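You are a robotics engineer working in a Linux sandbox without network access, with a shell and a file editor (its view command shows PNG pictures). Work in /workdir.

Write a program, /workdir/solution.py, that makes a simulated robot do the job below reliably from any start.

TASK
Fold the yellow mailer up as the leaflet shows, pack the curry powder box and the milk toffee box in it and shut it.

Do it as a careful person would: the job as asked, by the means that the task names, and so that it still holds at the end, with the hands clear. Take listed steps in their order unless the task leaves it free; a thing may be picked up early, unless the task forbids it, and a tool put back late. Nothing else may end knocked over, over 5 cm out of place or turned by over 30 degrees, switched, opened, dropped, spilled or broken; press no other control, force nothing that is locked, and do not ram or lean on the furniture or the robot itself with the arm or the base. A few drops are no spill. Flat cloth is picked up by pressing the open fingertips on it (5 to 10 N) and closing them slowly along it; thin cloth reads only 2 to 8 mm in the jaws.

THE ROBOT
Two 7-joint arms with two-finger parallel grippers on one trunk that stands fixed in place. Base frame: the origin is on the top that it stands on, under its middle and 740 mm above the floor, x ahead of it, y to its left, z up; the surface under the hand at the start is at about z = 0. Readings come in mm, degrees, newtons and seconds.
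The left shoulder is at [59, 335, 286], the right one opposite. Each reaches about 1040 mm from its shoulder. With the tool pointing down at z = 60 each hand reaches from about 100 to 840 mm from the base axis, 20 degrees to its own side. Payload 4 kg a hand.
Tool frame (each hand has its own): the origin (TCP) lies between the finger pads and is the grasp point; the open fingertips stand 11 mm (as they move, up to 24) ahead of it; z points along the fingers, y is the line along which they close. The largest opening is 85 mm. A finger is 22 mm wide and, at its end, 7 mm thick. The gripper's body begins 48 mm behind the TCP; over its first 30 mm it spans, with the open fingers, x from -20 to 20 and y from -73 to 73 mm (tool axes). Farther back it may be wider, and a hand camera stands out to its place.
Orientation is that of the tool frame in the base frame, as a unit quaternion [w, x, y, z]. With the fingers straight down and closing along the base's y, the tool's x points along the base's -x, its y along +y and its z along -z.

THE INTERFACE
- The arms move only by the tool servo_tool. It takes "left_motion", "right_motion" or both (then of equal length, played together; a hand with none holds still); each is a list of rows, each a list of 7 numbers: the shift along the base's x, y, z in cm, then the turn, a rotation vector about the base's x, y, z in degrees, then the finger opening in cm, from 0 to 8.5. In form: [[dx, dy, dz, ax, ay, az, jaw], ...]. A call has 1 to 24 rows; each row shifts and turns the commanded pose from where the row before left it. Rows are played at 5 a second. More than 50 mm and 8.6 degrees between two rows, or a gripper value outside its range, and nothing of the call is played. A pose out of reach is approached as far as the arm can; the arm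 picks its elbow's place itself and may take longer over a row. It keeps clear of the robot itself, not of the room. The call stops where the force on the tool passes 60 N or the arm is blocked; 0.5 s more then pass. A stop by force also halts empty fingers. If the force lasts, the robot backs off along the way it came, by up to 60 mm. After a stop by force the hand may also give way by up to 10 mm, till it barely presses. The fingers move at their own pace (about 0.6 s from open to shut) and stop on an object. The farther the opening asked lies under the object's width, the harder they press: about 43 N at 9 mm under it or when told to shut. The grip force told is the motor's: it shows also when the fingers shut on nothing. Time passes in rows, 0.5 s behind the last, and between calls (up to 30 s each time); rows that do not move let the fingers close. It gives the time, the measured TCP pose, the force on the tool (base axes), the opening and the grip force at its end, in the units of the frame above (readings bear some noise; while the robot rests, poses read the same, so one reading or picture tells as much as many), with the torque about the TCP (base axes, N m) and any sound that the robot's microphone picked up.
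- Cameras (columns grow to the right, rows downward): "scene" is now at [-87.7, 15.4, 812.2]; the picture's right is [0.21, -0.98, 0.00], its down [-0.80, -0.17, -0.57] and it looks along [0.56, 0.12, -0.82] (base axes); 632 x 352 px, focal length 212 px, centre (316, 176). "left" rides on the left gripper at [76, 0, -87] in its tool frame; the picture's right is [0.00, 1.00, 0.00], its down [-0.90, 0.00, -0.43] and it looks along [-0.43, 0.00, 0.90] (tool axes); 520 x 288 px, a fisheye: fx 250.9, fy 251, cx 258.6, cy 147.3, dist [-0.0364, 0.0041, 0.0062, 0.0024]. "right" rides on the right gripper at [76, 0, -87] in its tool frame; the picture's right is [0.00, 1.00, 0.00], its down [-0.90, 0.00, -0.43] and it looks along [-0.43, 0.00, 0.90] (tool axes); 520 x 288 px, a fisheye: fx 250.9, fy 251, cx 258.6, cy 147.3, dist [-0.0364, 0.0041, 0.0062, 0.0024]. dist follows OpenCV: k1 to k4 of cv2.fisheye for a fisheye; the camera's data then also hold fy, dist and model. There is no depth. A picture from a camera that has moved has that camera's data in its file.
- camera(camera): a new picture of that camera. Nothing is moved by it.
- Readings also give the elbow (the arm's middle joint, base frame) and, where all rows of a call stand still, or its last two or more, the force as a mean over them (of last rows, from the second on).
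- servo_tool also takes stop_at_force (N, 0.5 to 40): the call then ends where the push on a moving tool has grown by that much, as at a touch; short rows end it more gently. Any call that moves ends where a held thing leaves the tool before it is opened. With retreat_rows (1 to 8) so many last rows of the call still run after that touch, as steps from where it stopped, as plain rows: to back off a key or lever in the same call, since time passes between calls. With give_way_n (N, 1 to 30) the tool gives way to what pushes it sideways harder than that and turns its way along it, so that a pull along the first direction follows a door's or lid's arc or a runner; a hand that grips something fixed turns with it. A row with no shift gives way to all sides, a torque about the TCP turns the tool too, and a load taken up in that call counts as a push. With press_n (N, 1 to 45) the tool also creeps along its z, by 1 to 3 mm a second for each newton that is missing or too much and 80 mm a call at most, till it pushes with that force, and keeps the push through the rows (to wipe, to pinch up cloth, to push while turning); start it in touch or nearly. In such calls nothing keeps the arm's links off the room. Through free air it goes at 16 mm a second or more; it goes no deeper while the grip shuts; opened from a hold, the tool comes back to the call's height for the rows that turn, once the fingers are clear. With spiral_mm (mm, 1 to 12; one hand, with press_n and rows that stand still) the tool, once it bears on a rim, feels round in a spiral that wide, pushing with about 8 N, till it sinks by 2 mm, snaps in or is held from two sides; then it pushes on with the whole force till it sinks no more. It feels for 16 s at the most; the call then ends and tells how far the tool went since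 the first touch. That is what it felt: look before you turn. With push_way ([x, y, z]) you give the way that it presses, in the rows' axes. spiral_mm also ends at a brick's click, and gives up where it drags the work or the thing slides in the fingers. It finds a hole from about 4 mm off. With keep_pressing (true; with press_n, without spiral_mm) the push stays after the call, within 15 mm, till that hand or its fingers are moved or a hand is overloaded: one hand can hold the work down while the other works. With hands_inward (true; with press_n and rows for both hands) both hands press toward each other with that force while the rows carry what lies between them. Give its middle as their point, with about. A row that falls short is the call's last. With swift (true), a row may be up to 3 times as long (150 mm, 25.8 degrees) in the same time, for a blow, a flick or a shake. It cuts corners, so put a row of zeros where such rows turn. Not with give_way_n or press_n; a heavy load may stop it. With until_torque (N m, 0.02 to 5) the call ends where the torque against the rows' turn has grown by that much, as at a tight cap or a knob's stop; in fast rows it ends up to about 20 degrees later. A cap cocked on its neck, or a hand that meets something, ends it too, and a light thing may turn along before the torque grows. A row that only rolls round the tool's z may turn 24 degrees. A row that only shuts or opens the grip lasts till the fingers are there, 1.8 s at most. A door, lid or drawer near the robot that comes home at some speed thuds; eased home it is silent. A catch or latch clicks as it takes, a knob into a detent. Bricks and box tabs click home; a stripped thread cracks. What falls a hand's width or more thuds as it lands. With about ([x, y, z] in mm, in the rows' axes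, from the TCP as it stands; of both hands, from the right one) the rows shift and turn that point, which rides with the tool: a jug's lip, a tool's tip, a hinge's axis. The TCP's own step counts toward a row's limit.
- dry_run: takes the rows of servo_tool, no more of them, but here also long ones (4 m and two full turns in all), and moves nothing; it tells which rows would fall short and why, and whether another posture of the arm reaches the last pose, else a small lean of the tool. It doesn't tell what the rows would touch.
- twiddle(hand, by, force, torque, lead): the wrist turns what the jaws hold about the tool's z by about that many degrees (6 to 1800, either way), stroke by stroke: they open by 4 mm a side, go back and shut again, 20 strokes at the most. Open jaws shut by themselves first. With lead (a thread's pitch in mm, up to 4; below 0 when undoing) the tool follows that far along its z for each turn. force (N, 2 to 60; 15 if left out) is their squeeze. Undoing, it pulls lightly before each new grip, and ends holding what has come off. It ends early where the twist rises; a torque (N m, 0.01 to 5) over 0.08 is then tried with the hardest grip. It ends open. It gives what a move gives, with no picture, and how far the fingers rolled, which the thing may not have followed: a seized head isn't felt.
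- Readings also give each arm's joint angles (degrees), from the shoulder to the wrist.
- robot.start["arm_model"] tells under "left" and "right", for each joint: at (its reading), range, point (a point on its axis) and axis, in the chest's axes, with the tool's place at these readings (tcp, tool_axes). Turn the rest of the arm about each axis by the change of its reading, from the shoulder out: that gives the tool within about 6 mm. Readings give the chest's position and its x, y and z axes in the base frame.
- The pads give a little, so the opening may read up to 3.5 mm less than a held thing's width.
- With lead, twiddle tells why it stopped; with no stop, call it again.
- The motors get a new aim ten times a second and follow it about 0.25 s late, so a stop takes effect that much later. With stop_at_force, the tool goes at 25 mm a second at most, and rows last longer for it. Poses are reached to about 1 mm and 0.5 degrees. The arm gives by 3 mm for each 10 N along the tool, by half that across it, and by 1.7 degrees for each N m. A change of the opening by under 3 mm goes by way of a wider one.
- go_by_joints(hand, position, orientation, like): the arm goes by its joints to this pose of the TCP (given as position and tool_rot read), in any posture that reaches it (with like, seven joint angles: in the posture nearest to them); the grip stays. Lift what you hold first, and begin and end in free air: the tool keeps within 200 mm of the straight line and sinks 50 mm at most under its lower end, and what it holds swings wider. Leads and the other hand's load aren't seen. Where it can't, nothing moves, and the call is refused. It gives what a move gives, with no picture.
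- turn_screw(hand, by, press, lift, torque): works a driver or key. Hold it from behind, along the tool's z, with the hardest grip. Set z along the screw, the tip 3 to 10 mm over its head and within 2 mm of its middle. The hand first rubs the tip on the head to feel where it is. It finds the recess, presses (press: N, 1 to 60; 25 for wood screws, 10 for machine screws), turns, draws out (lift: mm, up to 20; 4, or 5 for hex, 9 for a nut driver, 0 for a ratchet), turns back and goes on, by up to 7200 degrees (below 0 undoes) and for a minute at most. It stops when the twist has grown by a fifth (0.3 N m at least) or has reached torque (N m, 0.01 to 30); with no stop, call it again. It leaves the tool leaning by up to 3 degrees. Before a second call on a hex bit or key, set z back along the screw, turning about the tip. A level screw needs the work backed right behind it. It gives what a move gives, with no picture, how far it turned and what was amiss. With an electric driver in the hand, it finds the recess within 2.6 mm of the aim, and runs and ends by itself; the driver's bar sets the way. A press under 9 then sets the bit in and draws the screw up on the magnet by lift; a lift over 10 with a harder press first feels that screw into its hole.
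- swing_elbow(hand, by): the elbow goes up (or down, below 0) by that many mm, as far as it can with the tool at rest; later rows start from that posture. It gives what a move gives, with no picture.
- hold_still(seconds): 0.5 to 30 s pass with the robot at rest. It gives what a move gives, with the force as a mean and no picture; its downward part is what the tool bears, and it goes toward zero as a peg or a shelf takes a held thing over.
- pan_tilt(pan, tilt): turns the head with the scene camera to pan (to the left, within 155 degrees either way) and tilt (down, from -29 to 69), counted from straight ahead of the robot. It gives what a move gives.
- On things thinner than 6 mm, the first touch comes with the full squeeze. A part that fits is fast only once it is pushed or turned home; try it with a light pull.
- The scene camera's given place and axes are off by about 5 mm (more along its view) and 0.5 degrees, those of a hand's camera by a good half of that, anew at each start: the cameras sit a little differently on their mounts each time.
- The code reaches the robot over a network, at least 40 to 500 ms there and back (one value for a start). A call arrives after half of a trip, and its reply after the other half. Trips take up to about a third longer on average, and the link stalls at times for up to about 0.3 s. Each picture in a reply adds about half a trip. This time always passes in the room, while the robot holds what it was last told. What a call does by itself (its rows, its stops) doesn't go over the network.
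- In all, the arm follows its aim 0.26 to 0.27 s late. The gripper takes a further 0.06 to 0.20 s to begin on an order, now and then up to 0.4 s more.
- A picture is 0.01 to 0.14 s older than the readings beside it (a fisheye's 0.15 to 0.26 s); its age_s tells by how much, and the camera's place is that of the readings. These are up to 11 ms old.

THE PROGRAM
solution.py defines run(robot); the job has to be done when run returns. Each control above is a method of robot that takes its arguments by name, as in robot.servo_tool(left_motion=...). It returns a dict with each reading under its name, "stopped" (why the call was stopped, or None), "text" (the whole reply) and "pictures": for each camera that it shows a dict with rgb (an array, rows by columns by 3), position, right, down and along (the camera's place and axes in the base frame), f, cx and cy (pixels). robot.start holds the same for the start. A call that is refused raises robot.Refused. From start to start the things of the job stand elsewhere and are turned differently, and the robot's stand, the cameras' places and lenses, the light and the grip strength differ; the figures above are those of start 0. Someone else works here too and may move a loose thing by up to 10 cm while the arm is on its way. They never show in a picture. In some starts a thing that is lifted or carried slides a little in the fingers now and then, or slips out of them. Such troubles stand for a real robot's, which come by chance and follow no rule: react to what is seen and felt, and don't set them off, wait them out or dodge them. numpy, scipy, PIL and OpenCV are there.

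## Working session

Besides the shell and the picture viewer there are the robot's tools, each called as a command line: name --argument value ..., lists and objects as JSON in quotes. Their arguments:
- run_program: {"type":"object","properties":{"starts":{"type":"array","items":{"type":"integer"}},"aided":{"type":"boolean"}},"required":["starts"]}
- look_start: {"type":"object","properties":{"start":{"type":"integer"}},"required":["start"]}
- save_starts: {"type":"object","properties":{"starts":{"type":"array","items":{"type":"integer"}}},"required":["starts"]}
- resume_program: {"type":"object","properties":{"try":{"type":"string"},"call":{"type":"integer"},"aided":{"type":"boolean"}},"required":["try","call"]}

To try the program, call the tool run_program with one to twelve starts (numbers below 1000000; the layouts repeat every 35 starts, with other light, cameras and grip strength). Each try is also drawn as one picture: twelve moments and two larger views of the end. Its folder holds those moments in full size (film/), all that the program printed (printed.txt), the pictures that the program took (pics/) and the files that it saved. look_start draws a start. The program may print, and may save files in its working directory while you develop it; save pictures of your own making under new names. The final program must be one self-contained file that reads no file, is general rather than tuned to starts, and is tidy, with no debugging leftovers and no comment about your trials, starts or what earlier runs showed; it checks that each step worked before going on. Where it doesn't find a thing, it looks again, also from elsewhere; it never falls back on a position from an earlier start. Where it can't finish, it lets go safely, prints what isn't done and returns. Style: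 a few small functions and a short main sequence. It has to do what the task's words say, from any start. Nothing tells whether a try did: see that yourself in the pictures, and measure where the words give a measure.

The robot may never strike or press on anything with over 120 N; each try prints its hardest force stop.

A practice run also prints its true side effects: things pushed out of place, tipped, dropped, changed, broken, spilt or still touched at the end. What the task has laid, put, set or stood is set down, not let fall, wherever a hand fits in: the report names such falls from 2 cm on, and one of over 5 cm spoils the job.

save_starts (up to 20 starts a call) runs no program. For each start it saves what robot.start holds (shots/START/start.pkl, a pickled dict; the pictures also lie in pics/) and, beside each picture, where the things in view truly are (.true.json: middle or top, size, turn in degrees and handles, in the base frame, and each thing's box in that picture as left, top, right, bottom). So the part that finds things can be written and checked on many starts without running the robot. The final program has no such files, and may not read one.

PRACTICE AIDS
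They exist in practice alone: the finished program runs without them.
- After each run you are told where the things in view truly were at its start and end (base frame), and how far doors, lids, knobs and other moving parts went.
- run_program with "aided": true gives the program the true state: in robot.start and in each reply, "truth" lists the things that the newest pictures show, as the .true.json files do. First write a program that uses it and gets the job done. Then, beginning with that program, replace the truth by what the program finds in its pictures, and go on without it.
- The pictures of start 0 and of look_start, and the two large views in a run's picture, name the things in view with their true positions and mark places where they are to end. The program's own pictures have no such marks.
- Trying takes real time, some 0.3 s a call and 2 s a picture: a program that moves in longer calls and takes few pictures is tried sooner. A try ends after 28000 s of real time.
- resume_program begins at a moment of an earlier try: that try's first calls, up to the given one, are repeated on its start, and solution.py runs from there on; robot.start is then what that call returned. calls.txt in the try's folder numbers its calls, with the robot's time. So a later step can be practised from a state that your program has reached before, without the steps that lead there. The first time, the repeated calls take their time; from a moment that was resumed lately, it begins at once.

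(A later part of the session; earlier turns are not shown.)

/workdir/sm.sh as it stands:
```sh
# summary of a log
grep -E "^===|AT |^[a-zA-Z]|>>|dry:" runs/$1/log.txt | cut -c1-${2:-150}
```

run_program --starts '[25,4,24,19]' --aided true

```text
start 25: the program ran to its end; ended at 1443 s after 678 calls; force stops 0; side effects: none; picture: runs/079_start25/film.png
truly, at the start (base frame, mm): yellow mailer middle [536.0, 473.0, 2.0], turned 155.0 degrees; curry powder box middle [804.0, 441.0, 9.0], turned -89.0 degrees; yellow mailer inside top [535.0, 470.0, 3.0], turned 155.0 degrees; milk toffee box middle [228.0, 382.0, 9.0], turned 88.0 degrees; leaflet middle [530.0, 51.0, 133.0], turned 180.0 degrees; yellow mailer right back ear middle [405.0, 445.0, 2.0], turned to 0.0 degrees (shut 90.0, open 0.0); leaflet middle [530.0, -162.0, 133.0], turned 0.0 degrees; yellow mailer right lid wing middle [378.0, 368.0, 2.0], turned to 0.0 degrees (shut 90.0, open 0.0); yellow mailer right outer wall middle [428.0, 523.0, 2.0], turned to -0.0 degrees (shut 90.0, open 0.0); yellow mailer back wall middle [502.0, 399.0, 2.0], turned to -0.0 degrees (shut 90.0, open 0.0); yellow mailer right wall top middle [398.0, 538.0, 2.0], turned to -0.0 degrees (shut 90.0, open 0.0); yellow mailer lid middle [468.0, 326.0, 2.0], turned to -0.0 degrees (shut 90.0, open 0.0); yellow mailer right inner wall middle [368.0, 551.0, 2.0], turned to -0.0 degrees (shut 90.0, open 0.0); yellow mailer right front ear middle [473.0, 592.0, 2.0], turned to -0.0 degrees (shut 90.0, open 0.0); yellow mailer tuck flap middle [436.0, 256.0, 2.0], turned to -0.0 degrees (shut 90.0, open 0.0); yellow mailer front wall middle [571.0, 547.0, 2.0], turned to 0.0 degrees (shut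 90.0, open 0.0)
truly, at the end (base frame, mm): yellow mailer middle [281.0, 321.0, 2.0], turned 84.0 degrees; curry powder box middle [741.0, 210.0, 9.0], turned -162.0 degrees; yellow mailer inside top [277.0, 322.0, 3.0], turned 84.0 degrees; milk toffee box middle [200.0, -30.0, 9.0], turned 88.0 degrees; yellow mailer tuck flap middle [195.0, 331.0, 186.0], turned to 0.7 degrees (shut 90.0, open 0.0); yellow mailer lid middle [210.0, 329.0, 111.0], turned to -0.1 degrees (shut 90.0, open 0.0); yellow mailer right lid wing middle [233.0, 422.0, 113.0], turned to 37.2 degrees (shut 90.0, open 0.0); yellow mailer right inner wall middle [294.0, 429.0, 74.0], turned to 21.9 degrees (shut 90.0, open 0.0); yellow mailer front wall middle [332.0, 315.0, 32.0], turned to 90.4 degrees (shut 90.0, open 0.0); yellow mailer left lid wing middle [193.0, 232.0, 109.0], turned to -16.0 degrees (shut 90.0, open 0.0); yellow mailer right front ear middle [320.0, 404.0, 30.0], turned to 86.1 degrees (shut 90.0, open 0.0); yellow mailer left front ear middle [300.0, 230.0, 30.0], turned to 80.2 degrees (shut 90.0, open 0.0); yellow mailer back wall middle [225.0, 328.0, 32.0], turned to 79.2 degrees (shut 90.0, open 0.0); yellow mailer right back ear middle [257.0, 410.0, 34.0], turned to 87.8 degrees (shut 90.0, open 0.0); yellow mailer left back ear middle [237.0, 239.0, 34.0], turned to 86.9 degrees (shut 90.0, open 0.0); yellow mailer right outer wall middle [294.0, 430.0, 24.0], turned to 45.9 degrees (shut 90.0, open 0.0)
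truly, parts that move: yellow mailer right back ear turns from 90 (shut) to 0 (open) degrees: 0 at the start, -28.8 to 171.4 on the way, 87.8 at the end; yellow mailer right lid wing turns from 90 (shut) to 0 (open) degrees: 0 at the start, 0 to 113.2 on the way, 37.2 at the end; yellow mailer right outer wall turns from 90 (shut) to 0 (open) degrees: -0 at the start, -0 to 90.4 on the way, 45.9 at the end; yellow mailer back wall turns from 90 (shut) to 0 (open) degrees: -0 at the start, -0 to 148.7 on the way, 79.2 at the end; yellow mailer right wall top turns from 90 (shut) to 0 (open) degrees: -0 at the start, -0 to 100.5 on the way, 63.6 at the end; yellow mailer lid turns from 90 (shut) to 0 (open) degrees: -0 at the start, -6.2 to 36.8 on the way, -0.1 at the end; yellow mailer right inner wall turns from 90 (shut) to 0 (open) degrees: -0 at the start, -0 to 43.1 on the way, 21.9 at the end; yellow mailer right front ear turns from 90 (shut) to 0 (open) degrees: -0 at the start, -76 to 166.3 on the way, 86.1 at the end

start 4: the program ran to its end; ended at 1554 s after 702 calls; force stops 1, the hardest at 60 N; side effects: none; picture: runs/079_start4/film.png
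truly, at the start (base frame, mm): yellow mailer middle [536.0, 469.0, 2.0], turned -149.0 degrees; curry powder box middle [910.0, 434.0, 9.0], turned 114.0 degrees; yellow mailer inside top [538.0, 466.0, 3.0], turned -149.0 degrees; milk toffee box middle [228.0, 349.0, 9.0], turned 129.0 degrees; leaflet middle [530.0, 46.0, 133.0], turned 180.0 degrees; yellow mailer front wall middle [493.0, 539.0, 2.0], turned to 0.0 degrees (shut 90.0, open 0.0); yellow mailer right front ear middle [402.0, 482.0, 2.0], turned to -0.0 degrees (shut 90.0, open 0.0); yellow mailer left front ear middle [586.0, 594.0, 2.0], turned to -0.0 degrees (shut 90.0, open 0.0); leaflet middle [530.0, -162.0, 133.0], turned 0.0 degrees; yellow mailer right outer wall middle [434.0, 407.0, 2.0], turned to -0.0 degrees (shut 90.0, open 0.0); yellow mailer right wall top middle [405.0, 390.0, 2.0], turned to -0.0 degrees (shut 90.0, open 0.0); yellow mailer left outer wall middle [637.0, 531.0, 2.0], turned to -0.0 degrees (shut 90.0, open 0.0); yellow mailer right inner wall middle [377.0, 373.0, 2.0], turned to -0.0 degrees (shut 90.0, open 0.0); yellow mailer left wall top middle [666.0, 549.0, 2.0], turned to -0.0 degrees (shut 90.0, open 0.0); yellow mailer back wall middle [578.0, 399.0, 2.0], turned to -0.0 degrees (shut 90.0, open 0.0); yellow mailer left inner wall middle [694.0, 566.0, 2.0], turned to -0.0 degrees (shut 90.0, open 0.0)
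truly, at the end (base frame, mm): yellow mailer middle [272.0, 367.0, 2.0], turned 97.0 degrees; curry powder box middle [910.0, 434.0, 9.0], turned 114.0 degrees; yellow mailer inside top [268.0, 367.0, 3.0], turned 97.0 degrees; milk toffee box middle [169.0, -62.0, 9.0], turned 129.0 degrees; yellow mailer tuck flap middle [204.0, 359.0, 188.0], turned to 0.5 degrees (shut 90.0, open 0.0); yellow mailer lid middle [212.0, 360.0, 112.0], turned to -2.6 degrees (shut 90.0, open 0.0); yellow mailer right lid wing middle [200.0, 459.0, 112.0], turned to -0.2 degrees (shut 90.0, open 0.0); yellow mailer left lid wing middle [223.0, 261.0, 112.0], turned to -1.3 degrees (shut 90.0, open 0.0); yellow mailer front wall middle [323.0, 373.0, 32.0], turned to 89.8 degrees (shut 90.0, open 0.0); yellow mailer right inner wall middle [260.0, 467.0, 63.0], turned to 75.3 degrees (shut 90.0, open 0.0); yellow mailer right front ear middle [291.0, 456.0, 31.0], turned to 88.1 degrees (shut 90.0, open 0.0); yellow mailer back wall middle [219.0, 361.0, 32.0], turned to 86.6 degrees (shut 90.0, open 0.0); yellow mailer left front ear middle [313.0, 279.0, 31.0], turned to 70.4 degrees (shut 90.0, open 0.0); yellow mailer left back ear middle [252.0, 279.0, 32.0], turned to 89.7 degrees (shut 90.0, open 0.0); yellow mailer right back ear middle [232.0, 448.0, 32.0], turned to 89.2 degrees (shut 90.0, open 0.0); yellow mailer right outer wall middle [259.0, 475.0, 25.0], turned to 49.0 degrees (shut 90.0, open 0.0)
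truly, parts that move: yellow mailer front wall turns from 90 (shut) to 0 (open) degrees: 0 at the start, 0 to 161.1 on the way, 89.8 at the end; yellow mailer right front ear turns from 90 (shut) to 0 (open) degrees: -0 at the start, -78.2 to 172 on the way, 88.1 at the end; yellow mailer left front ear turns from 90 (shut) to 0 (open) degrees: -0 at the start, -78.2 to 112.4 on the way, 70.4 at the end; yellow mailer right outer wall turns from 90 (shut) to 0 (open) degrees: -0 at the start, -0.1 to 90.5 on the way, 49 at the end; yellow mailer right wall top turns from 90 (shut) to 0 (open) degrees: -0 at the start, -0.7 to 69.4 on the way, 39.4 at the end; yellow mailer left outer wall turns from 90 (shut) to 0 (open) degrees: -0 at the start, -0 to 0.9 on the way, 0 at the end; yellow mailer right inner wall turns from 90 (shut) to 0 (open) degrees: -0 at the start, -0 to 139.7 on the way, 75.3 at the end; yellow mailer left wall top turns from 90 (shut) to 0 (open) degrees: -0 at the start, -0.1 to -0 on the way, 0 at the end

start 24: the program ran to its end; ended at 747 s after 335 calls; force stops 0; side effects: none; picture: runs/079_start24/film.png
truly, at the start (base frame, mm): yellow mailer middle [183.0, 21.0, 2.0], turned 95.0 degrees; curry powder box middle [-1.0, -167.0, 9.0], turned 172.0 degrees; yellow mailer inside top [179.0, 20.0, 3.0], turned 95.0 degrees; milk toffee box middle [161.0, 282.0, 9.0], turned -178.0 degrees; yellow mailer left front ear middle [274.0, -79.0, 2.0], turned to -0.0 degrees (shut 90.0, open 0.0); yellow mailer front wall middle [265.0, 28.0, 2.0], turned to 0.0 degrees (shut 90.0, open 0.0); yellow mailer left outer wall middle [194.0, -98.0, 2.0], turned to -0.0 degrees (shut 90.0, open 0.0); yellow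 mailer left wall top middle [198.0, -132.0, 2.0], turned to -0.0 degrees (shut 90.0, open 0.0); yellow mailer right front ear middle [253.0, 135.0, 2.0], turned to -0.0 degrees (shut 90.0, open 0.0); yellow mailer left inner wall middle [201.0, -164.0, 2.0], turned to -0.0 degrees (shut 90.0, open 0.0); yellow mailer right outer wall middle [172.0, 139.0, 2.0], turned to -0.0 degrees (shut 90.0, open 0.0); yellow mailer left back ear middle [113.0, -94.0, 2.0], turned to 0.0 degrees (shut 90.0, open 0.0); yellow mailer right inner wall middle [166.0, 206.0, 2.0], turned to -0.0 degrees (shut 90.0, open 0.0); yellow mailer back wall middle [101.0, 13.0, 2.0], turned to -0.0 degrees (shut 90.0, open 0.0); yellow mailer right wall top middle [169.0, 173.0, 2.0], turned to -0.0 degrees (shut 90.0, open 0.0)
truly, at the end (base frame, mm): yellow mailer middle [219.0, 137.0, 2.0], turned -166.0 degrees; curry powder box middle [230.0, -299.0, 9.0], turned -98.0 degrees; yellow mailer inside top [220.0, 133.0, 3.0], turned -166.0 degrees; milk toffee box middle [200.0, 362.0, 9.0], turned 152.0 degrees; yellow mailer front wall middle [207.0, 187.0, 32.0], turned to 89.9 degrees (shut 90.0, open 0.0); yellow mailer left front ear middle [301.0, 227.0, 31.0], turned to -43.3 degrees (shut 90.0, open 0.0); yellow mailer right front ear middle [105.0, 177.0, 31.0], turned to -43.3 degrees (shut 90.0, open 0.0); yellow mailer lid middle [253.0, 6.0, 73.0], turned to 15.2 degrees (shut 90.0, open 0.0); yellow mailer back wall middle [238.0, 62.0, 19.0], turned to 33.9 degrees (shut 90.0, open 0.0); yellow mailer tuck flap middle [265.0, -42.0, 132.0], turned to 1.0 degrees (shut 90.0, open 0.0); yellow mailer left lid wing middle [349.0, 31.0, 73.0], turned to 0.3 degrees (shut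 90.0, open 0.0); yellow mailer left outer wall middle [335.0, 166.0, 2.0], turned to 0.4 degrees (shut 90.0, open 0.0); yellow mailer right lid wing middle [157.0, -18.0, 73.0], turned to 0.1 degrees (shut 90.0, open 0.0); yellow mailer right outer wall middle [104.0, 107.0, 2.0], turned to 0.1 degrees (shut 90.0, open 0.0); yellow mailer left back ear middle [342.0, 90.0, 18.0], turned to 0.3 degrees (shut 90.0, open 0.0); yellow mailer right back ear middle [134.0, 37.0, 18.0], turned to 0.1 degrees (shut 90.0, open 0.0)
truly, parts that move: yellow mailer left front ear turns from 90 (shut) to 0 (open) degrees: -0 at the start, -78.7 to -0 on the way, -43.3 at the end; yellow mailer front wall turns from 90 (shut) to 0 (open) degrees: 0 at the start, 0 to 161.3 on the way, 89.9 at the end; yellow mailer left outer wall turns from 90 (shut) to 0 (open) degrees: -0 at the start, -0 to 0.4 on the way, 0.4 at the end; yellow mailer left wall top turns from 90 (shut) to 0 (open) degrees: -0 at the start, -0.1 to -0 on the way, -0.1 at the end; yellow mailer right front ear turns from 90 (shut) to 0 (open) degrees: -0 at the start, -78.7 to -0 on the way, -43.3 at the end; yellow mailer left inner wall turns from 90 (shut) to 0 (open) degrees: -0 at the start, -0 to 0.1 on the way, 0.1 at the end; yellow mailer right outer wall turns from 90 (shut) to 0 (open) degrees: -0 at the start, -0 to 0.2 on the way, 0.1 at the end; yellow mailer left back ear turns from 90 (shut) to 0 (open) degrees: 0 at the start, 0 to 0.3 on the way, 0.3 at the end

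start 19: the program ran to its end; ended at 3563 s after 1710 calls; force stops 1, the hardest at 60 N; side effects: none; picture: runs/079_start19/film.png
truly, at the start (base frame, mm): yellow mailer middle [83.0, 163.0, 2.0], turned -78.0 degrees; curry powder box middle [285.0, 420.0, 9.0], turned -114.0 degrees; yellow mailer inside top [87.0, 163.0, 3.0], turned -78.0 degrees; milk toffee box middle [49.0, -218.0, 9.0], turned 113.0 degrees; leaflet middle [454.0, 130.0, 133.0], turned -90.0 degrees; yellow mailer right lid wing middle [263.0, 98.0, 2.0], turned to 0.0 degrees (shut 90.0, open 0.0); yellow mailer tuck flap middle [318.0, 211.0, 2.0], turned to -0.0 degrees (shut 90.0, open 0.0); yellow mailer right back ear middle [184.0, 74.0, 2.0], turned to 0.0 degrees (shut 90.0, open 0.0); yellow mailer lid middle [242.0, 195.0, 2.0], turned to -0.0 degrees (shut 90.0, open 0.0); leaflet middle [661.0, 130.0, 133.0], turned 90.0 degrees; yellow mailer left lid wing middle [222.0, 293.0, 2.0], turned to 0.0 degrees (shut 90.0, open 0.0); yellow mailer back wall middle [164.0, 179.0, 2.0], turned to -0.0 degrees (shut 90.0, open 0.0); yellow mailer right inner wall middle [121.0, -19.0, 2.0], turned to -0.0 degrees (shut 90.0, open 0.0); yellow mailer right wall top middle [114.0, 13.0, 2.0], turned to -0.0 degrees (shut 90.0, open 0.0); yellow mailer right outer wall middle [107.0, 46.0, 2.0], turned to -0.0 degrees (shut 90.0, open 0.0); yellow mailer left back ear middle [141.0, 284.0, 2.0], turned to 0.0 degrees (shut 90.0, open 0.0)
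truly, at the end (base frame, mm): yellow mailer middle [366.0, -198.0, 2.0], turned -12.0 degrees; curry powder box middle [531.0, 510.0, 9.0], turned -115.0 degrees; yellow mailer inside top [367.0, -194.0, 3.0], turned -12.0 degrees; milk toffee box middle [49.0, -218.0, 9.0], turned 113.0 degrees; yellow mailer tuck flap middle [379.0, -138.0, 189.0], turned to 0.5 degrees (shut 90.0, open 0.0); yellow mailer lid middle [378.0, -142.0, 112.0], turned to -0.2 degrees (shut 90.0, open 0.0); yellow mailer left lid wing middle [281.0, -121.0, 112.0], turned to 0.2 degrees (shut 90.0, open 0.0); yellow mailer right lid wing middle [475.0, -163.0, 112.0], turned to 0.0 degrees (shut 90.0, open 0.0); yellow mailer left wall top middle [283.0, -180.0, 63.0], turned to 89.2 degrees (shut 90.0, open 0.0); yellow mailer right inner wall middle [465.0, -220.0, 70.0], turned to 74.1 degrees (shut 90.0, open 0.0); yellow mailer front wall middle [355.0, -248.0, 32.0], turned to 90.4 degrees (shut 90.0, open 0.0); yellow mailer left inner wall middle [286.0, -181.0, 33.0], turned to 90.1 degrees (shut 90.0, open 0.0); yellow mailer right front ear middle [444.0, -245.0, 30.0], turned to 86.7 degrees (shut 90.0, open 0.0); yellow mailer back wall middle [377.0, -146.0, 32.0], turned to 87.0 degrees (shut 90.0, open 0.0); yellow mailer left outer wall middle [280.0, -179.0, 32.0], turned to 89.5 degrees (shut 90.0, open 0.0); yellow mailer left back ear middle [289.0, -150.0, 32.0], turned to 89.4 degrees (shut 90.0, open 0.0)
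truly, parts that move: yellow mailer right lid wing turns from 90 (shut) to 0 (open) degrees: 0 at the start, 0 to 0.3 on the way, 0 at the end; yellow mailer tuck flap turns from 90 (shut) to 0 (open) degrees: -0 at the start, -13.2 to 13.6 on the way, 0.5 at the end; yellow mailer right back ear turns from 90 (shut) to 0 (open) degrees: 0 at the start, -47.6 to 172 on the way, 89 at the end; yellow mailer lid turns from 90 (shut) to 0 (open) degrees: -0 at the start, -7.3 to 40.2 on the way, -0.2 at the end; yellow mailer left lid wing turns from 90 (shut) to 0 (open) degrees: 0 at the start, 0 to 0.2 on the way, 0.2 at the end; yellow mailer back wall turns from 90 (shut) to 0 (open) degrees: -0 at the start, -0 to 153.8 on the way, 87 at the end; yellow mailer right inner wall turns from 90 (shut) to 0 (open) degrees: -0 at the start, -0 to 135 on the way, 74.1 at the end; yellow mailer right wall top turns from 90 (shut) to 0 (open) degrees: -0 at the start, -0.4 to 45.8 on the way, 25.2 at the end
```

```bash
cd /workdir; for r in 25 4 24 19; do echo "--- $r"; ./sm.sh 079_start$r 110 | sed 's/ \[[-0-9 ]*\] \[[-0-9 ]*\].* t=/ t=/' | head -34; done
```

```text
--- 25
49 AT fold wall [526 432 153] -1 left t=122 cpu=21
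143 AT lift lid [506 356 48] -1 left t=307 cpu=9
216 AT fold wall [510 359 48] -1 left t=430 cpu=7
254 AT fold ear [568 353 57] ('back ear', 1) left t=520 cpu=5
305 AT fold ear [428 375 57] ('front ear', 1) left t=634 cpu=8
341 AT fold ear [429 378 57] ('back ear', -1) right t=706 cpu=0
401 AT fold ear [370 378 72] ('front ear', -1) right t=850 cpu=5
467 AT rais side [331 336 72] 1 left t=973 cpu=7
539 AT lock side [314 380 102] 1 left t=1107 cpu=4
602 AT lock side [276 323 87] 1 left t=1272 cpu=4
locking a side: the inner wall jammed
640 AT lock side [278 323 86] 1 left t=1357 cpu=2
locking a side: the inner wall jammed
END cpu 87
--- 4
70 AT fold wall [498 411 -148] -1 left t=188 cpu=29
141 AT lift lid [364 374 -75] 1 left t=332 cpu=8
226 AT fold wall [350 425 -74] 1 left t=500 cpu=19
265 AT fold ear [345 428 -72] ('front ear', 1) right t=589 cpu=8
338 AT fold ear [347 431 -115] ('back ear', -1) left t=763 cpu=14
377 AT fold ear [348 434 -115] ('front ear', -1) left t=846 cpu=4
>> stopped in row 16 (right hand): the force on the tool passed its limit at 60 N (the readings are from after
folding an ear: the left arm was stopped in row 16 (right hand): the force on the tool passed its limit at 60 
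428 AT fold ear [350 415 111] ('back ear', 1) left t=963 cpu=9
464 AT rais side [351 417 111] 1 left t=1043 cpu=0
536 AT lock side [334 381 96] 1 left t=1180 cpu=4
612 AT lock side [271 304 82] 1 left t=1347 cpu=5
locking a side: the inner wall jammed
664 AT lock side [272 366 97] 1 left t=1466 cpu=4
locking a side: the inner wall jammed
END cpu 118
--- 24
96 AT fold wall [223 35 107] -1 left t=240 cpu=23
168 AT lift lid [220 137 -165] -1 right t=388 cpu=4
>> right hand out of reach, approached as far as the arm can: row 4 (row 4: the arm would meet the robot's bod
folding the back wall: the right hand fell short: the arm would meet the robot's body
>> right hand out of reach, approached as far as the arm can: row 4 (row 4: the arm would meet the robot's bod
folding the back wall: the right hand fell short: the arm would meet the robot's body
>> right hand out of reach, approached as far as the arm can: row 4 (row 4: the arm would meet the robot's bod
folding the back wall: the right hand fell short: the arm would meet the robot's body
END cpu 56
--- 19
folding the front wall: the mailer would not move to where there is room
folding the front wall: the mailer would not move to where there is room
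898 AT fold wall [186 353 33] -1 right t=1936 cpu=25
987 AT lift lid [267 415 47] -1 left t=2084 cpu=10
1071 AT fold wall [268 479 61] -1 left t=2223 cpu=6
1126 AT fold ear [261 478 86] ('back ear', 1) left t=2334 cpu=6
1162 AT fold ear [262 482 86] ('front ear', 1) left t=2410 cpu=0
1213 AT fold ear [294 418 74] ('front ear', 1) left t=2516 cpu=7
1272 AT fold ear [234 -20 74] ('front ear', -1) right t=2657 cpu=6
1334 AT fold ear [274 -160 119] ('back ear', -1) right t=2800 cpu=6
1369 AT rais side [274 -161 119] -1 right t=2874 cpu=0
1428 AT lock side [274 -163 119] -1 right t=2985 cpu=0
>> heard: click
1491 AT rais side [415 -207 -16] 1 right t=3132 cpu=10
1550 AT lock side [417 -209 -16] 1 right t=3235 cpu=4
>> stopped in row 7 (left hand): the force on the tool passed its limit at 60 N (the readings are from after t
locking a side: the right arm was stopped in row 7 (left hand): the force on the tool passed its limit at 60 N
1618 AT lock side [402 -234 -12] 1 right t=3374 cpu=9
locking a side: the inner wall jammed
1676 AT lock side [365 -197 -12] 1 right t=3495 cpu=9
locking a side: the inner wall jammed
END cpu 287
```

```bash
cd /workdir; ls; wc -l src/*.py; cat b.sh sm.sh lg.sh; cat src/p1_model.py
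```

```text
b.sh
drag.py
geo.py
last.sh
lg.sh
lib0.py
lib1.py
lib2.py
mk.sh
mont.py
off.py
pics
run.txt
run2.txt
runs
shots
shots.sh
sm.sh
solution.py
src
src_074
start0
steps.py
v
vis.py
  101 src/dev.py
    1 src/extra.py
  288 src/p1_model.py
   95 src/p2_room.py
  221 src/p4_hand.py
  183 src/p5_plan.py
  374 src/p6_steps.py
  281 src/p7_job.py
   15 src/p8_main.py
   22 src/survey.py
 1581 total
# usage: b.sh TRUTH [resume state file]
cd /workdir; R=None; [ -n "$2" ] && R="'/workdir/$2'"
cat src/p[0-9]*.py > solution.py; echo "TRUTH, RESUME = $1, $R" >> solution.py; cat src/dev.py >> solution.py; [ -f src/extra.py ] && cat src/extra.py >> solution.py
python -m pyflakes solution.py 2>/dev/null | head; (cd v; python -c "import sys; sys.path.insert(0,'..'); import solution")
# summary of a log
grep -E "^===|AT |^[a-zA-Z]|>>|dry:" runs/$1/log.txt | cut -c1-${2:-150}
# lg.sh run from to [width]
awk -v a=$2 -v b=$3 '{n=$1+0; if(n>0) c=n; if(c>=a && c<=b) print}' runs/$1/log.txt | grep -v " pry " | cut -c1-${4:-120}
"""Fold a flat mailer blank into a box, pack two goods in it and shut it.

Lengths are in mm, angles in degrees, forces in N. A place is (x, y, yaw) on the table. A hand pose is
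(x, y, z of the fingertips, lean of the wrist toward x and y, bearing of the hand's camera, opening).
Work on the mailer is laid out in its own frame: origin under the middle of its base, y toward the lid,
x toward side +1.
"""
import itertools
import re
from collections import namedtuple

import cv2
import numpy as np
from scipy import ndimage
from scipy.spatial import cKDTree
from scipy.spatial.transform import Rotation

X, Y, Z = np.eye(3)
HANDS = ('left', 'right')
OTHER = {'left': 'right', 'right': 'left'}
SIDES = (1, -1)
ORIGIN = np.zeros(3)
DOWN = [0.0, 0.0, -1.0]
UP = np.eye(7)[2]
ANY_WAY = range(0, 360, 45)
FLAT_SLIP = 0.6  # how far fingers slip on the flat blank for each mm that they drag it

# Where across the box each good is set down, and where it is then pushed to.
Good = namedtuple('Good', 'name length width height set_at pushed_to')
GOODS = (Good('curry powder box', 92, 54, 18, 18, 38), Good('milk toffee box', 84, 48, 17, -21, None))


class Trouble(Exception):
    """A step did not work."""


# ---------------------------------------------------------------- geometry

def vec(*values):
    return np.array(values, float)


def norm(v):
    return np.linalg.norm(v, axis=-1)


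def unit(v):
    return v / (norm(v)[..., None] + 1e-9)


def dot(a, b):
    return (a * b).sum(-1)


def wrap(angle):
    return (angle + 180) % 360 - 180


def bearing(v):
    return np.degrees(np.arctan2(v[..., 1], v[..., 0]))


def heading(angle):
    return np.stack([np.cos(np.radians(angle)), np.sin(np.radians(angle))], -1)


def turn(rotation_vector):
    return cv2.Rodrigues(np.radians(rotation_vector))[0]


def spun(v, angle):
    """The plane vectors v turned by angle."""
    c, s = np.moveaxis(heading(angle), -1, 0)
    return np.stack([c * v[..., 0] - s * v[..., 1], s * v[..., 0] + c * v[..., 1]], -1)


def placed(place, points):
    """Points or hand poses, given in the frame of place, in the base frame."""
    place, points = np.asarray(place, float), np.asarray(points, float)
    out = points + 0 * place[..., :1]
    out[..., :2] = place[..., :2] + spun(points, place[..., 2])
    if out.shape[-1] == 7:
        out[..., 3:5] = spun(points[..., 3:5], place[..., 2])
        out[..., 5] += place[..., 2]
    return out


def inverse(place):
    return np.r_[-spun(place, -place[2]), -place[2]]


def between(points, step):
    """The line through points, cut into pieces no longer than step."""
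    points = np.asarray(points, float)
    return np.concatenate([np.linspace(a, b, int(norm(b - a) / step) + 2)[1:] for a, b in zip(points, points[1:])])


def gap(centres, radii, balls):
    """Least clearance between the balls (..., n, 3) of these radii and the balls (..., m, 4)."""
    a, b = centres.astype(np.float32), balls.astype(np.float32)
    square = dot(a, a)[..., None] + dot(b[..., :3], b[..., :3])[..., None, :] - 2 * a @ np.swapaxes(b[..., :3], -1, -2)
    return ((np.sqrt(np.abs(square)) - b[..., None, :, 3]).min(-1) - radii).min(-1)


# ---------------------------------------------------------------- the mailer

HALF = 1.5  # half the card's thickness


def both_ways(half):
    return half + [(-x, y) for x, y in half[::-1]]


def blank():
    """Each panel of the flat blank: its parent, a point of its crease, the way out from it, its outline."""
    panels = {
        'base': (None, None, None, both_ways([(88.3, -51.5), (88.3, 51.5)])),
        'front': ('base', (0, -51.5), -Y, both_ways([(85, -51.5), (85, -113), (10, -113), (7, -106), (1, -103)])),
        'back': ('base', (0, 51.5), Y, both_ways([(85, 51.5), (85, 112.5)])),
        'lid': ('back', (0, 112.5), Y, both_ways([(77, 112.5), (77, 212)])),
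        'tuck': ('lid', (0, 212), Y, both_ways([(73, 212), (73, 246), (70, 256), (63, 263), (53, 266)])),
    }
    ear = [(85, 54), (133, 54), (133, 97), (110, 111), (85, 111)]
    wing = [(77, 114), (95, 119), (110, 130), (122, 146), (130, 162), (130, 185), (77, 204)]
    for s in SIDES:
        for name, parent, crease, outline in (
                ('front ear', 'front', 85, [(x, -y) for x, y in ear]),
                ('back ear', 'back', 85, ear),
                ('wing', 'lid', 77, wing),
                ('outer', 'base', 88.3, [(88.3, -53), (149.4, -53), (149.4, 53), (88.3, 53)]),
                ('top', ('outer', s), 149.4, [(149.4, -48), (156, -48), (156, 48), (149.4, 48)]),
                ('inner', ('top', s), 156, [(156, -48), (215, -46), (215, 46), (156, 48)])):
            panels[name, s] = (parent, (s * crease, 0), s * X, [(s * x, y) for x, y in outline])
    return panels


def rim_of(outline, step=6):
    """Points along an outline, and the outward normals there."""
    outline = np.array(outline, float)
    points = between(np.r_[outline, outline[:1]], step)
    along = points - np.roll(points, 1, 0)
    normals = spun(unit(along), -90) * np.sign(cv2.contourArea(outline.astype(np.float32), True))
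    return np.c_[points, 0 * points[:, 0]], np.c_[normals, 0 * points[:, 0]], np.c_[along, 0 * points[:, 0]]


def area_of(outline, step=16):
    """Points spread over a panel, up to its rim."""
    outline = np.array(outline, np.float32)
    low, high = outline.min(0), outline.max(0)
    grid = itertools.product(*[np.linspace(a, b, int((b - a) / step) + 2) for a, b in zip(low, high)])
    return np.array([(x, y, 0) for x, y in grid if cv2.pointPolygonTest(outline, (float(x), float(y)), True) > -4])


PANELS = blank()
CREASES = list(PANELS)[1:]
LID = ['lid', 'tuck', ('wing', 1), ('wing', -1)]
RIMS = {name: rim_of(panel[3]) for name, panel in PANELS.items()}
AREAS = {name: area_of(panel[3]) for name, panel in PANELS.items()}


def panel_frames(folds, place=(0, 0, 0)):
    """For each panel the turn and shift that take it from the flat blank to where these folds put it."""
    frames = {'base': (turn(place[2] * Z), vec(place[0], place[1], HALF))}
    for name in CREASES:
        parent, (x, y), out, _ = PANELS[name]
        R, shift = frames[parent]
        own = R @ turn(vec(out[1], -out[0], 0) * folds[name])
        frames[name] = (own, shift + (R - own) @ vec(x, y, 0))
    return frames


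def card_points(folds, panels=PANELS):
    frames = panel_frames(folds)
    return np.concatenate([AREAS[name] @ frames[name][0].T + frames[name][1] for name in panels])


def card_balls(folds, panels=PANELS):
    """The parts of the card that stand up, as small balls."""
    points = card_points(folds, panels)
    points = np.r_[points[points[:, 2] > 12], [(0, 0, -99)]]
    return np.c_[points, np.full(len(points), 3.0)]


def card_rim(folds):
    """A few points round each panel."""
    return np.concatenate([RIMS[name][0][::6] @ R.T + shift for name, (R, shift) in panel_frames(folds).items()])


# ---------------------------------------------------------------- the arms

SHOULDER = {'left': vec(60, 330, 286), 'right': vec(60, -330, 286)}
UPPER_ARM, FOREARM, WRIST_TO_TCP = 421, 314, 310
# Balls round a hand: x, y, z from the TCP, radius, and what y gains per mm of opening. Fingertips come first.
HAND_BALLS = np.array(
    [(0, s * 3, 8, 12, s / 2) for s in SIDES]
    + [(x, s * y, z, r, s * k) for s in SIDES
       for x, y, z, r, k in ((0, 7, -28, 17, 0.5), (0, 28, -46, 17, 0.25), (0, 45, -66, 18, 0.1), (58, 22, -178, 28, 0))]
    + [(0, 0, -68, 22, 0), (0, 0, -100, 40, 0), (74, 0, -88, 28, 0), (0, 0, -150, 40, 0), (0, 0, -200, 42, 0),
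       (0, 0, -255, 45, 0), (0, 0, -310, 52, 0)])
ON_HAND = len(HAND_BALLS)
RADII = np.r_[HAND_BALLS[:, 3], 48, 48, 52, 58, 54, 50, 50]
JOINT_RANGE = vec((-170, -120, -170, 15, -170, -113, -172), (170, 120, 170, 142, 170, 113, 172))


def at(x, y, z, lean_x=0, lean_y=0, camera=0, jaw=0):
    return vec(x, y, z, lean_x, lean_y, camera, jaw)


def home(hand, jaw=85):
    s = np.sign(SHOULDER[hand][1])
    return at(150, s * 680, 335, camera=s * 75, jaw=jaw)


def tip_ahead(opening):
    return np.interp(opening, [20, 40, 55, 70, 85], [23.9, 22.5, 19.9, 16.2, 10.8])


def tool_axes(poses):
    """The tool's x, y and z axes in these poses."""
    lean = np.radians(norm(poses[..., 3:5]))[..., None]
    toward, camera = unit(poses[..., 3:5]), heading(poses[..., 5])
    part = dot(camera, toward)[..., None]
    x = np.concatenate([camera + (np.cos(lean) - 1) * part * toward, -np.sin(lean) * part], -1)
    z = -np.concatenate([np.sin(lean) * toward, np.cos(lean)], -1)
    return x, np.cross(z, x), z


def tcp_of(pose):
    x, y, z = tool_axes(pose)
    return pose[:3] - tip_ahead(pose[6]) * z, np.stack([x, y, z], -1)


def pose_of(tcp, R, opening):
    lean = -unit(R[:2, 2]) * np.degrees(np.arccos(np.clip(-R[2, 2], -1, 1)))
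    camera = bearing(turn(vec(lean[1], -lean[0], 0)) @ R[:, 0])
    return np.r_[tcp + tip_ahead(opening) * R[:, 2], lean, camera, opening]


def balls_on(hand, elbow, wrist, axes, jaw):
    """Centres of the balls round a hand and its arm."""
    local = HAND_BALLS[:, :3] + (jaw * HAND_BALLS[:, 4])[..., None] * Y + WRIST_TO_TCP * Z
    links = [wrist + t * (elbow - wrist) for t in (0.25, 0.5, 0.75, 1)]
    links += [elbow + t * (SHOULDER[hand] - elbow) for t in (0.22, 0.45, 0.7)]
    return np.concatenate([wrist[..., None, :] + local @ axes, np.stack(links, -2)], -2)


def arm_balls(hand, poses):
    """The balls' centres with the elbow up, how far the joints are from their ends, and the twist of the wrist."""
    x, y, z = tool_axes(poses)
    wrist = poses[..., :3] - (WRIST_TO_TCP + tip_ahead(poses[..., 6:])) * z
    out = wrist - SHOULDER[hand]
    reach, out = norm(out), unit(out)
    span = np.clip(reach, 200, 733)[..., None]
    along = (UPPER_ARM ** 2 - FOREARM ** 2 + span ** 2) / (2 * span)
    elbow = SHOULDER[hand] + out * along + unit(Z - out * out[..., 2:]) * np.sqrt(UPPER_ARM ** 2 - along ** 2)
    forearm, across = unit(wrist - elbow), unit(np.cross(Z, out))
    bend = np.degrees(np.arccos(np.clip(dot(forearm, z), -1, 1)))
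    aside, inward = dot(z, across), dot(z, np.cross(across, forearm))
    level = across - (aside / (1 + dot(forearm, z)))[..., None] * (forearm + z)
    roll = np.degrees(np.arctan2(aside, inward))
    twist = wrap(np.degrees(np.arctan2(dot(level, x), -dot(level, y))) + roll)
    slack = np.minimum.reduce([reach - 252, 722 - reach, 2 * (113 - bend), 170 - np.abs(twist), 130 - np.abs(roll)])
    return balls_on(hand, elbow, wrist, np.stack([x, y, z], -2), poses[..., 6:]), slack, twist


def joint_signs(hand):
    return np.where(np.arange(7) % 2, 1, -np.sign(SHOULDER[hand][1]))


def posture(hand, poses):
    """The joint angles that give these poses with the elbow up."""
    centres = arm_balls(hand, poses)[0] - SHOULDER[hand]
    wrist, elbow = centres[:, ON_HAND - 1], centres[:, ON_HAND + 3]
    swing = bearing(wrist)
    upper, fore = (np.degrees(np.arctan2(dot(v[:, :2], heading(swing)), v[:, 2])) for v in (elbow, wrist - elbow))
    tool = Rotation.from_matrix(np.stack(tool_axes(poses), -1) * (-1, -1, 1))
    last = (Rotation.from_euler('ZY', np.c_[swing, fore], degrees=True).inv() * tool).as_euler('ZYZ', degrees=True)
    return np.c_[swing, upper, 0 * swing, (fore - upper) % 360, last * (-1, 1, -1)] * joint_signs(hand)


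def limbs(hand, joints):
    """The elbow, the wrist and the tool's axes at these joint angles."""
    angles = joints.reshape(-1, 7) * joint_signs(hand) * (1, 1, -1, 1, -1, 1, -1)
    upper, fore, last = (Rotation.from_euler('ZYZ'[:b - a], angles[:, a:b], degrees=True).as_matrix()
                         for a, b in ((0, 2), (2, 4), (4, 7)))
    elbow = SHOULDER[hand] + UPPER_ARM * upper[..., 2]
    parts = elbow, elbow + FOREARM * (upper @ fore)[..., 2], np.swapaxes(upper @ fore @ last * (-1, -1, 1), 1, 2)
    return [part.reshape(joints.shape[:-1] + part.shape[1:]) for part in parts]
```

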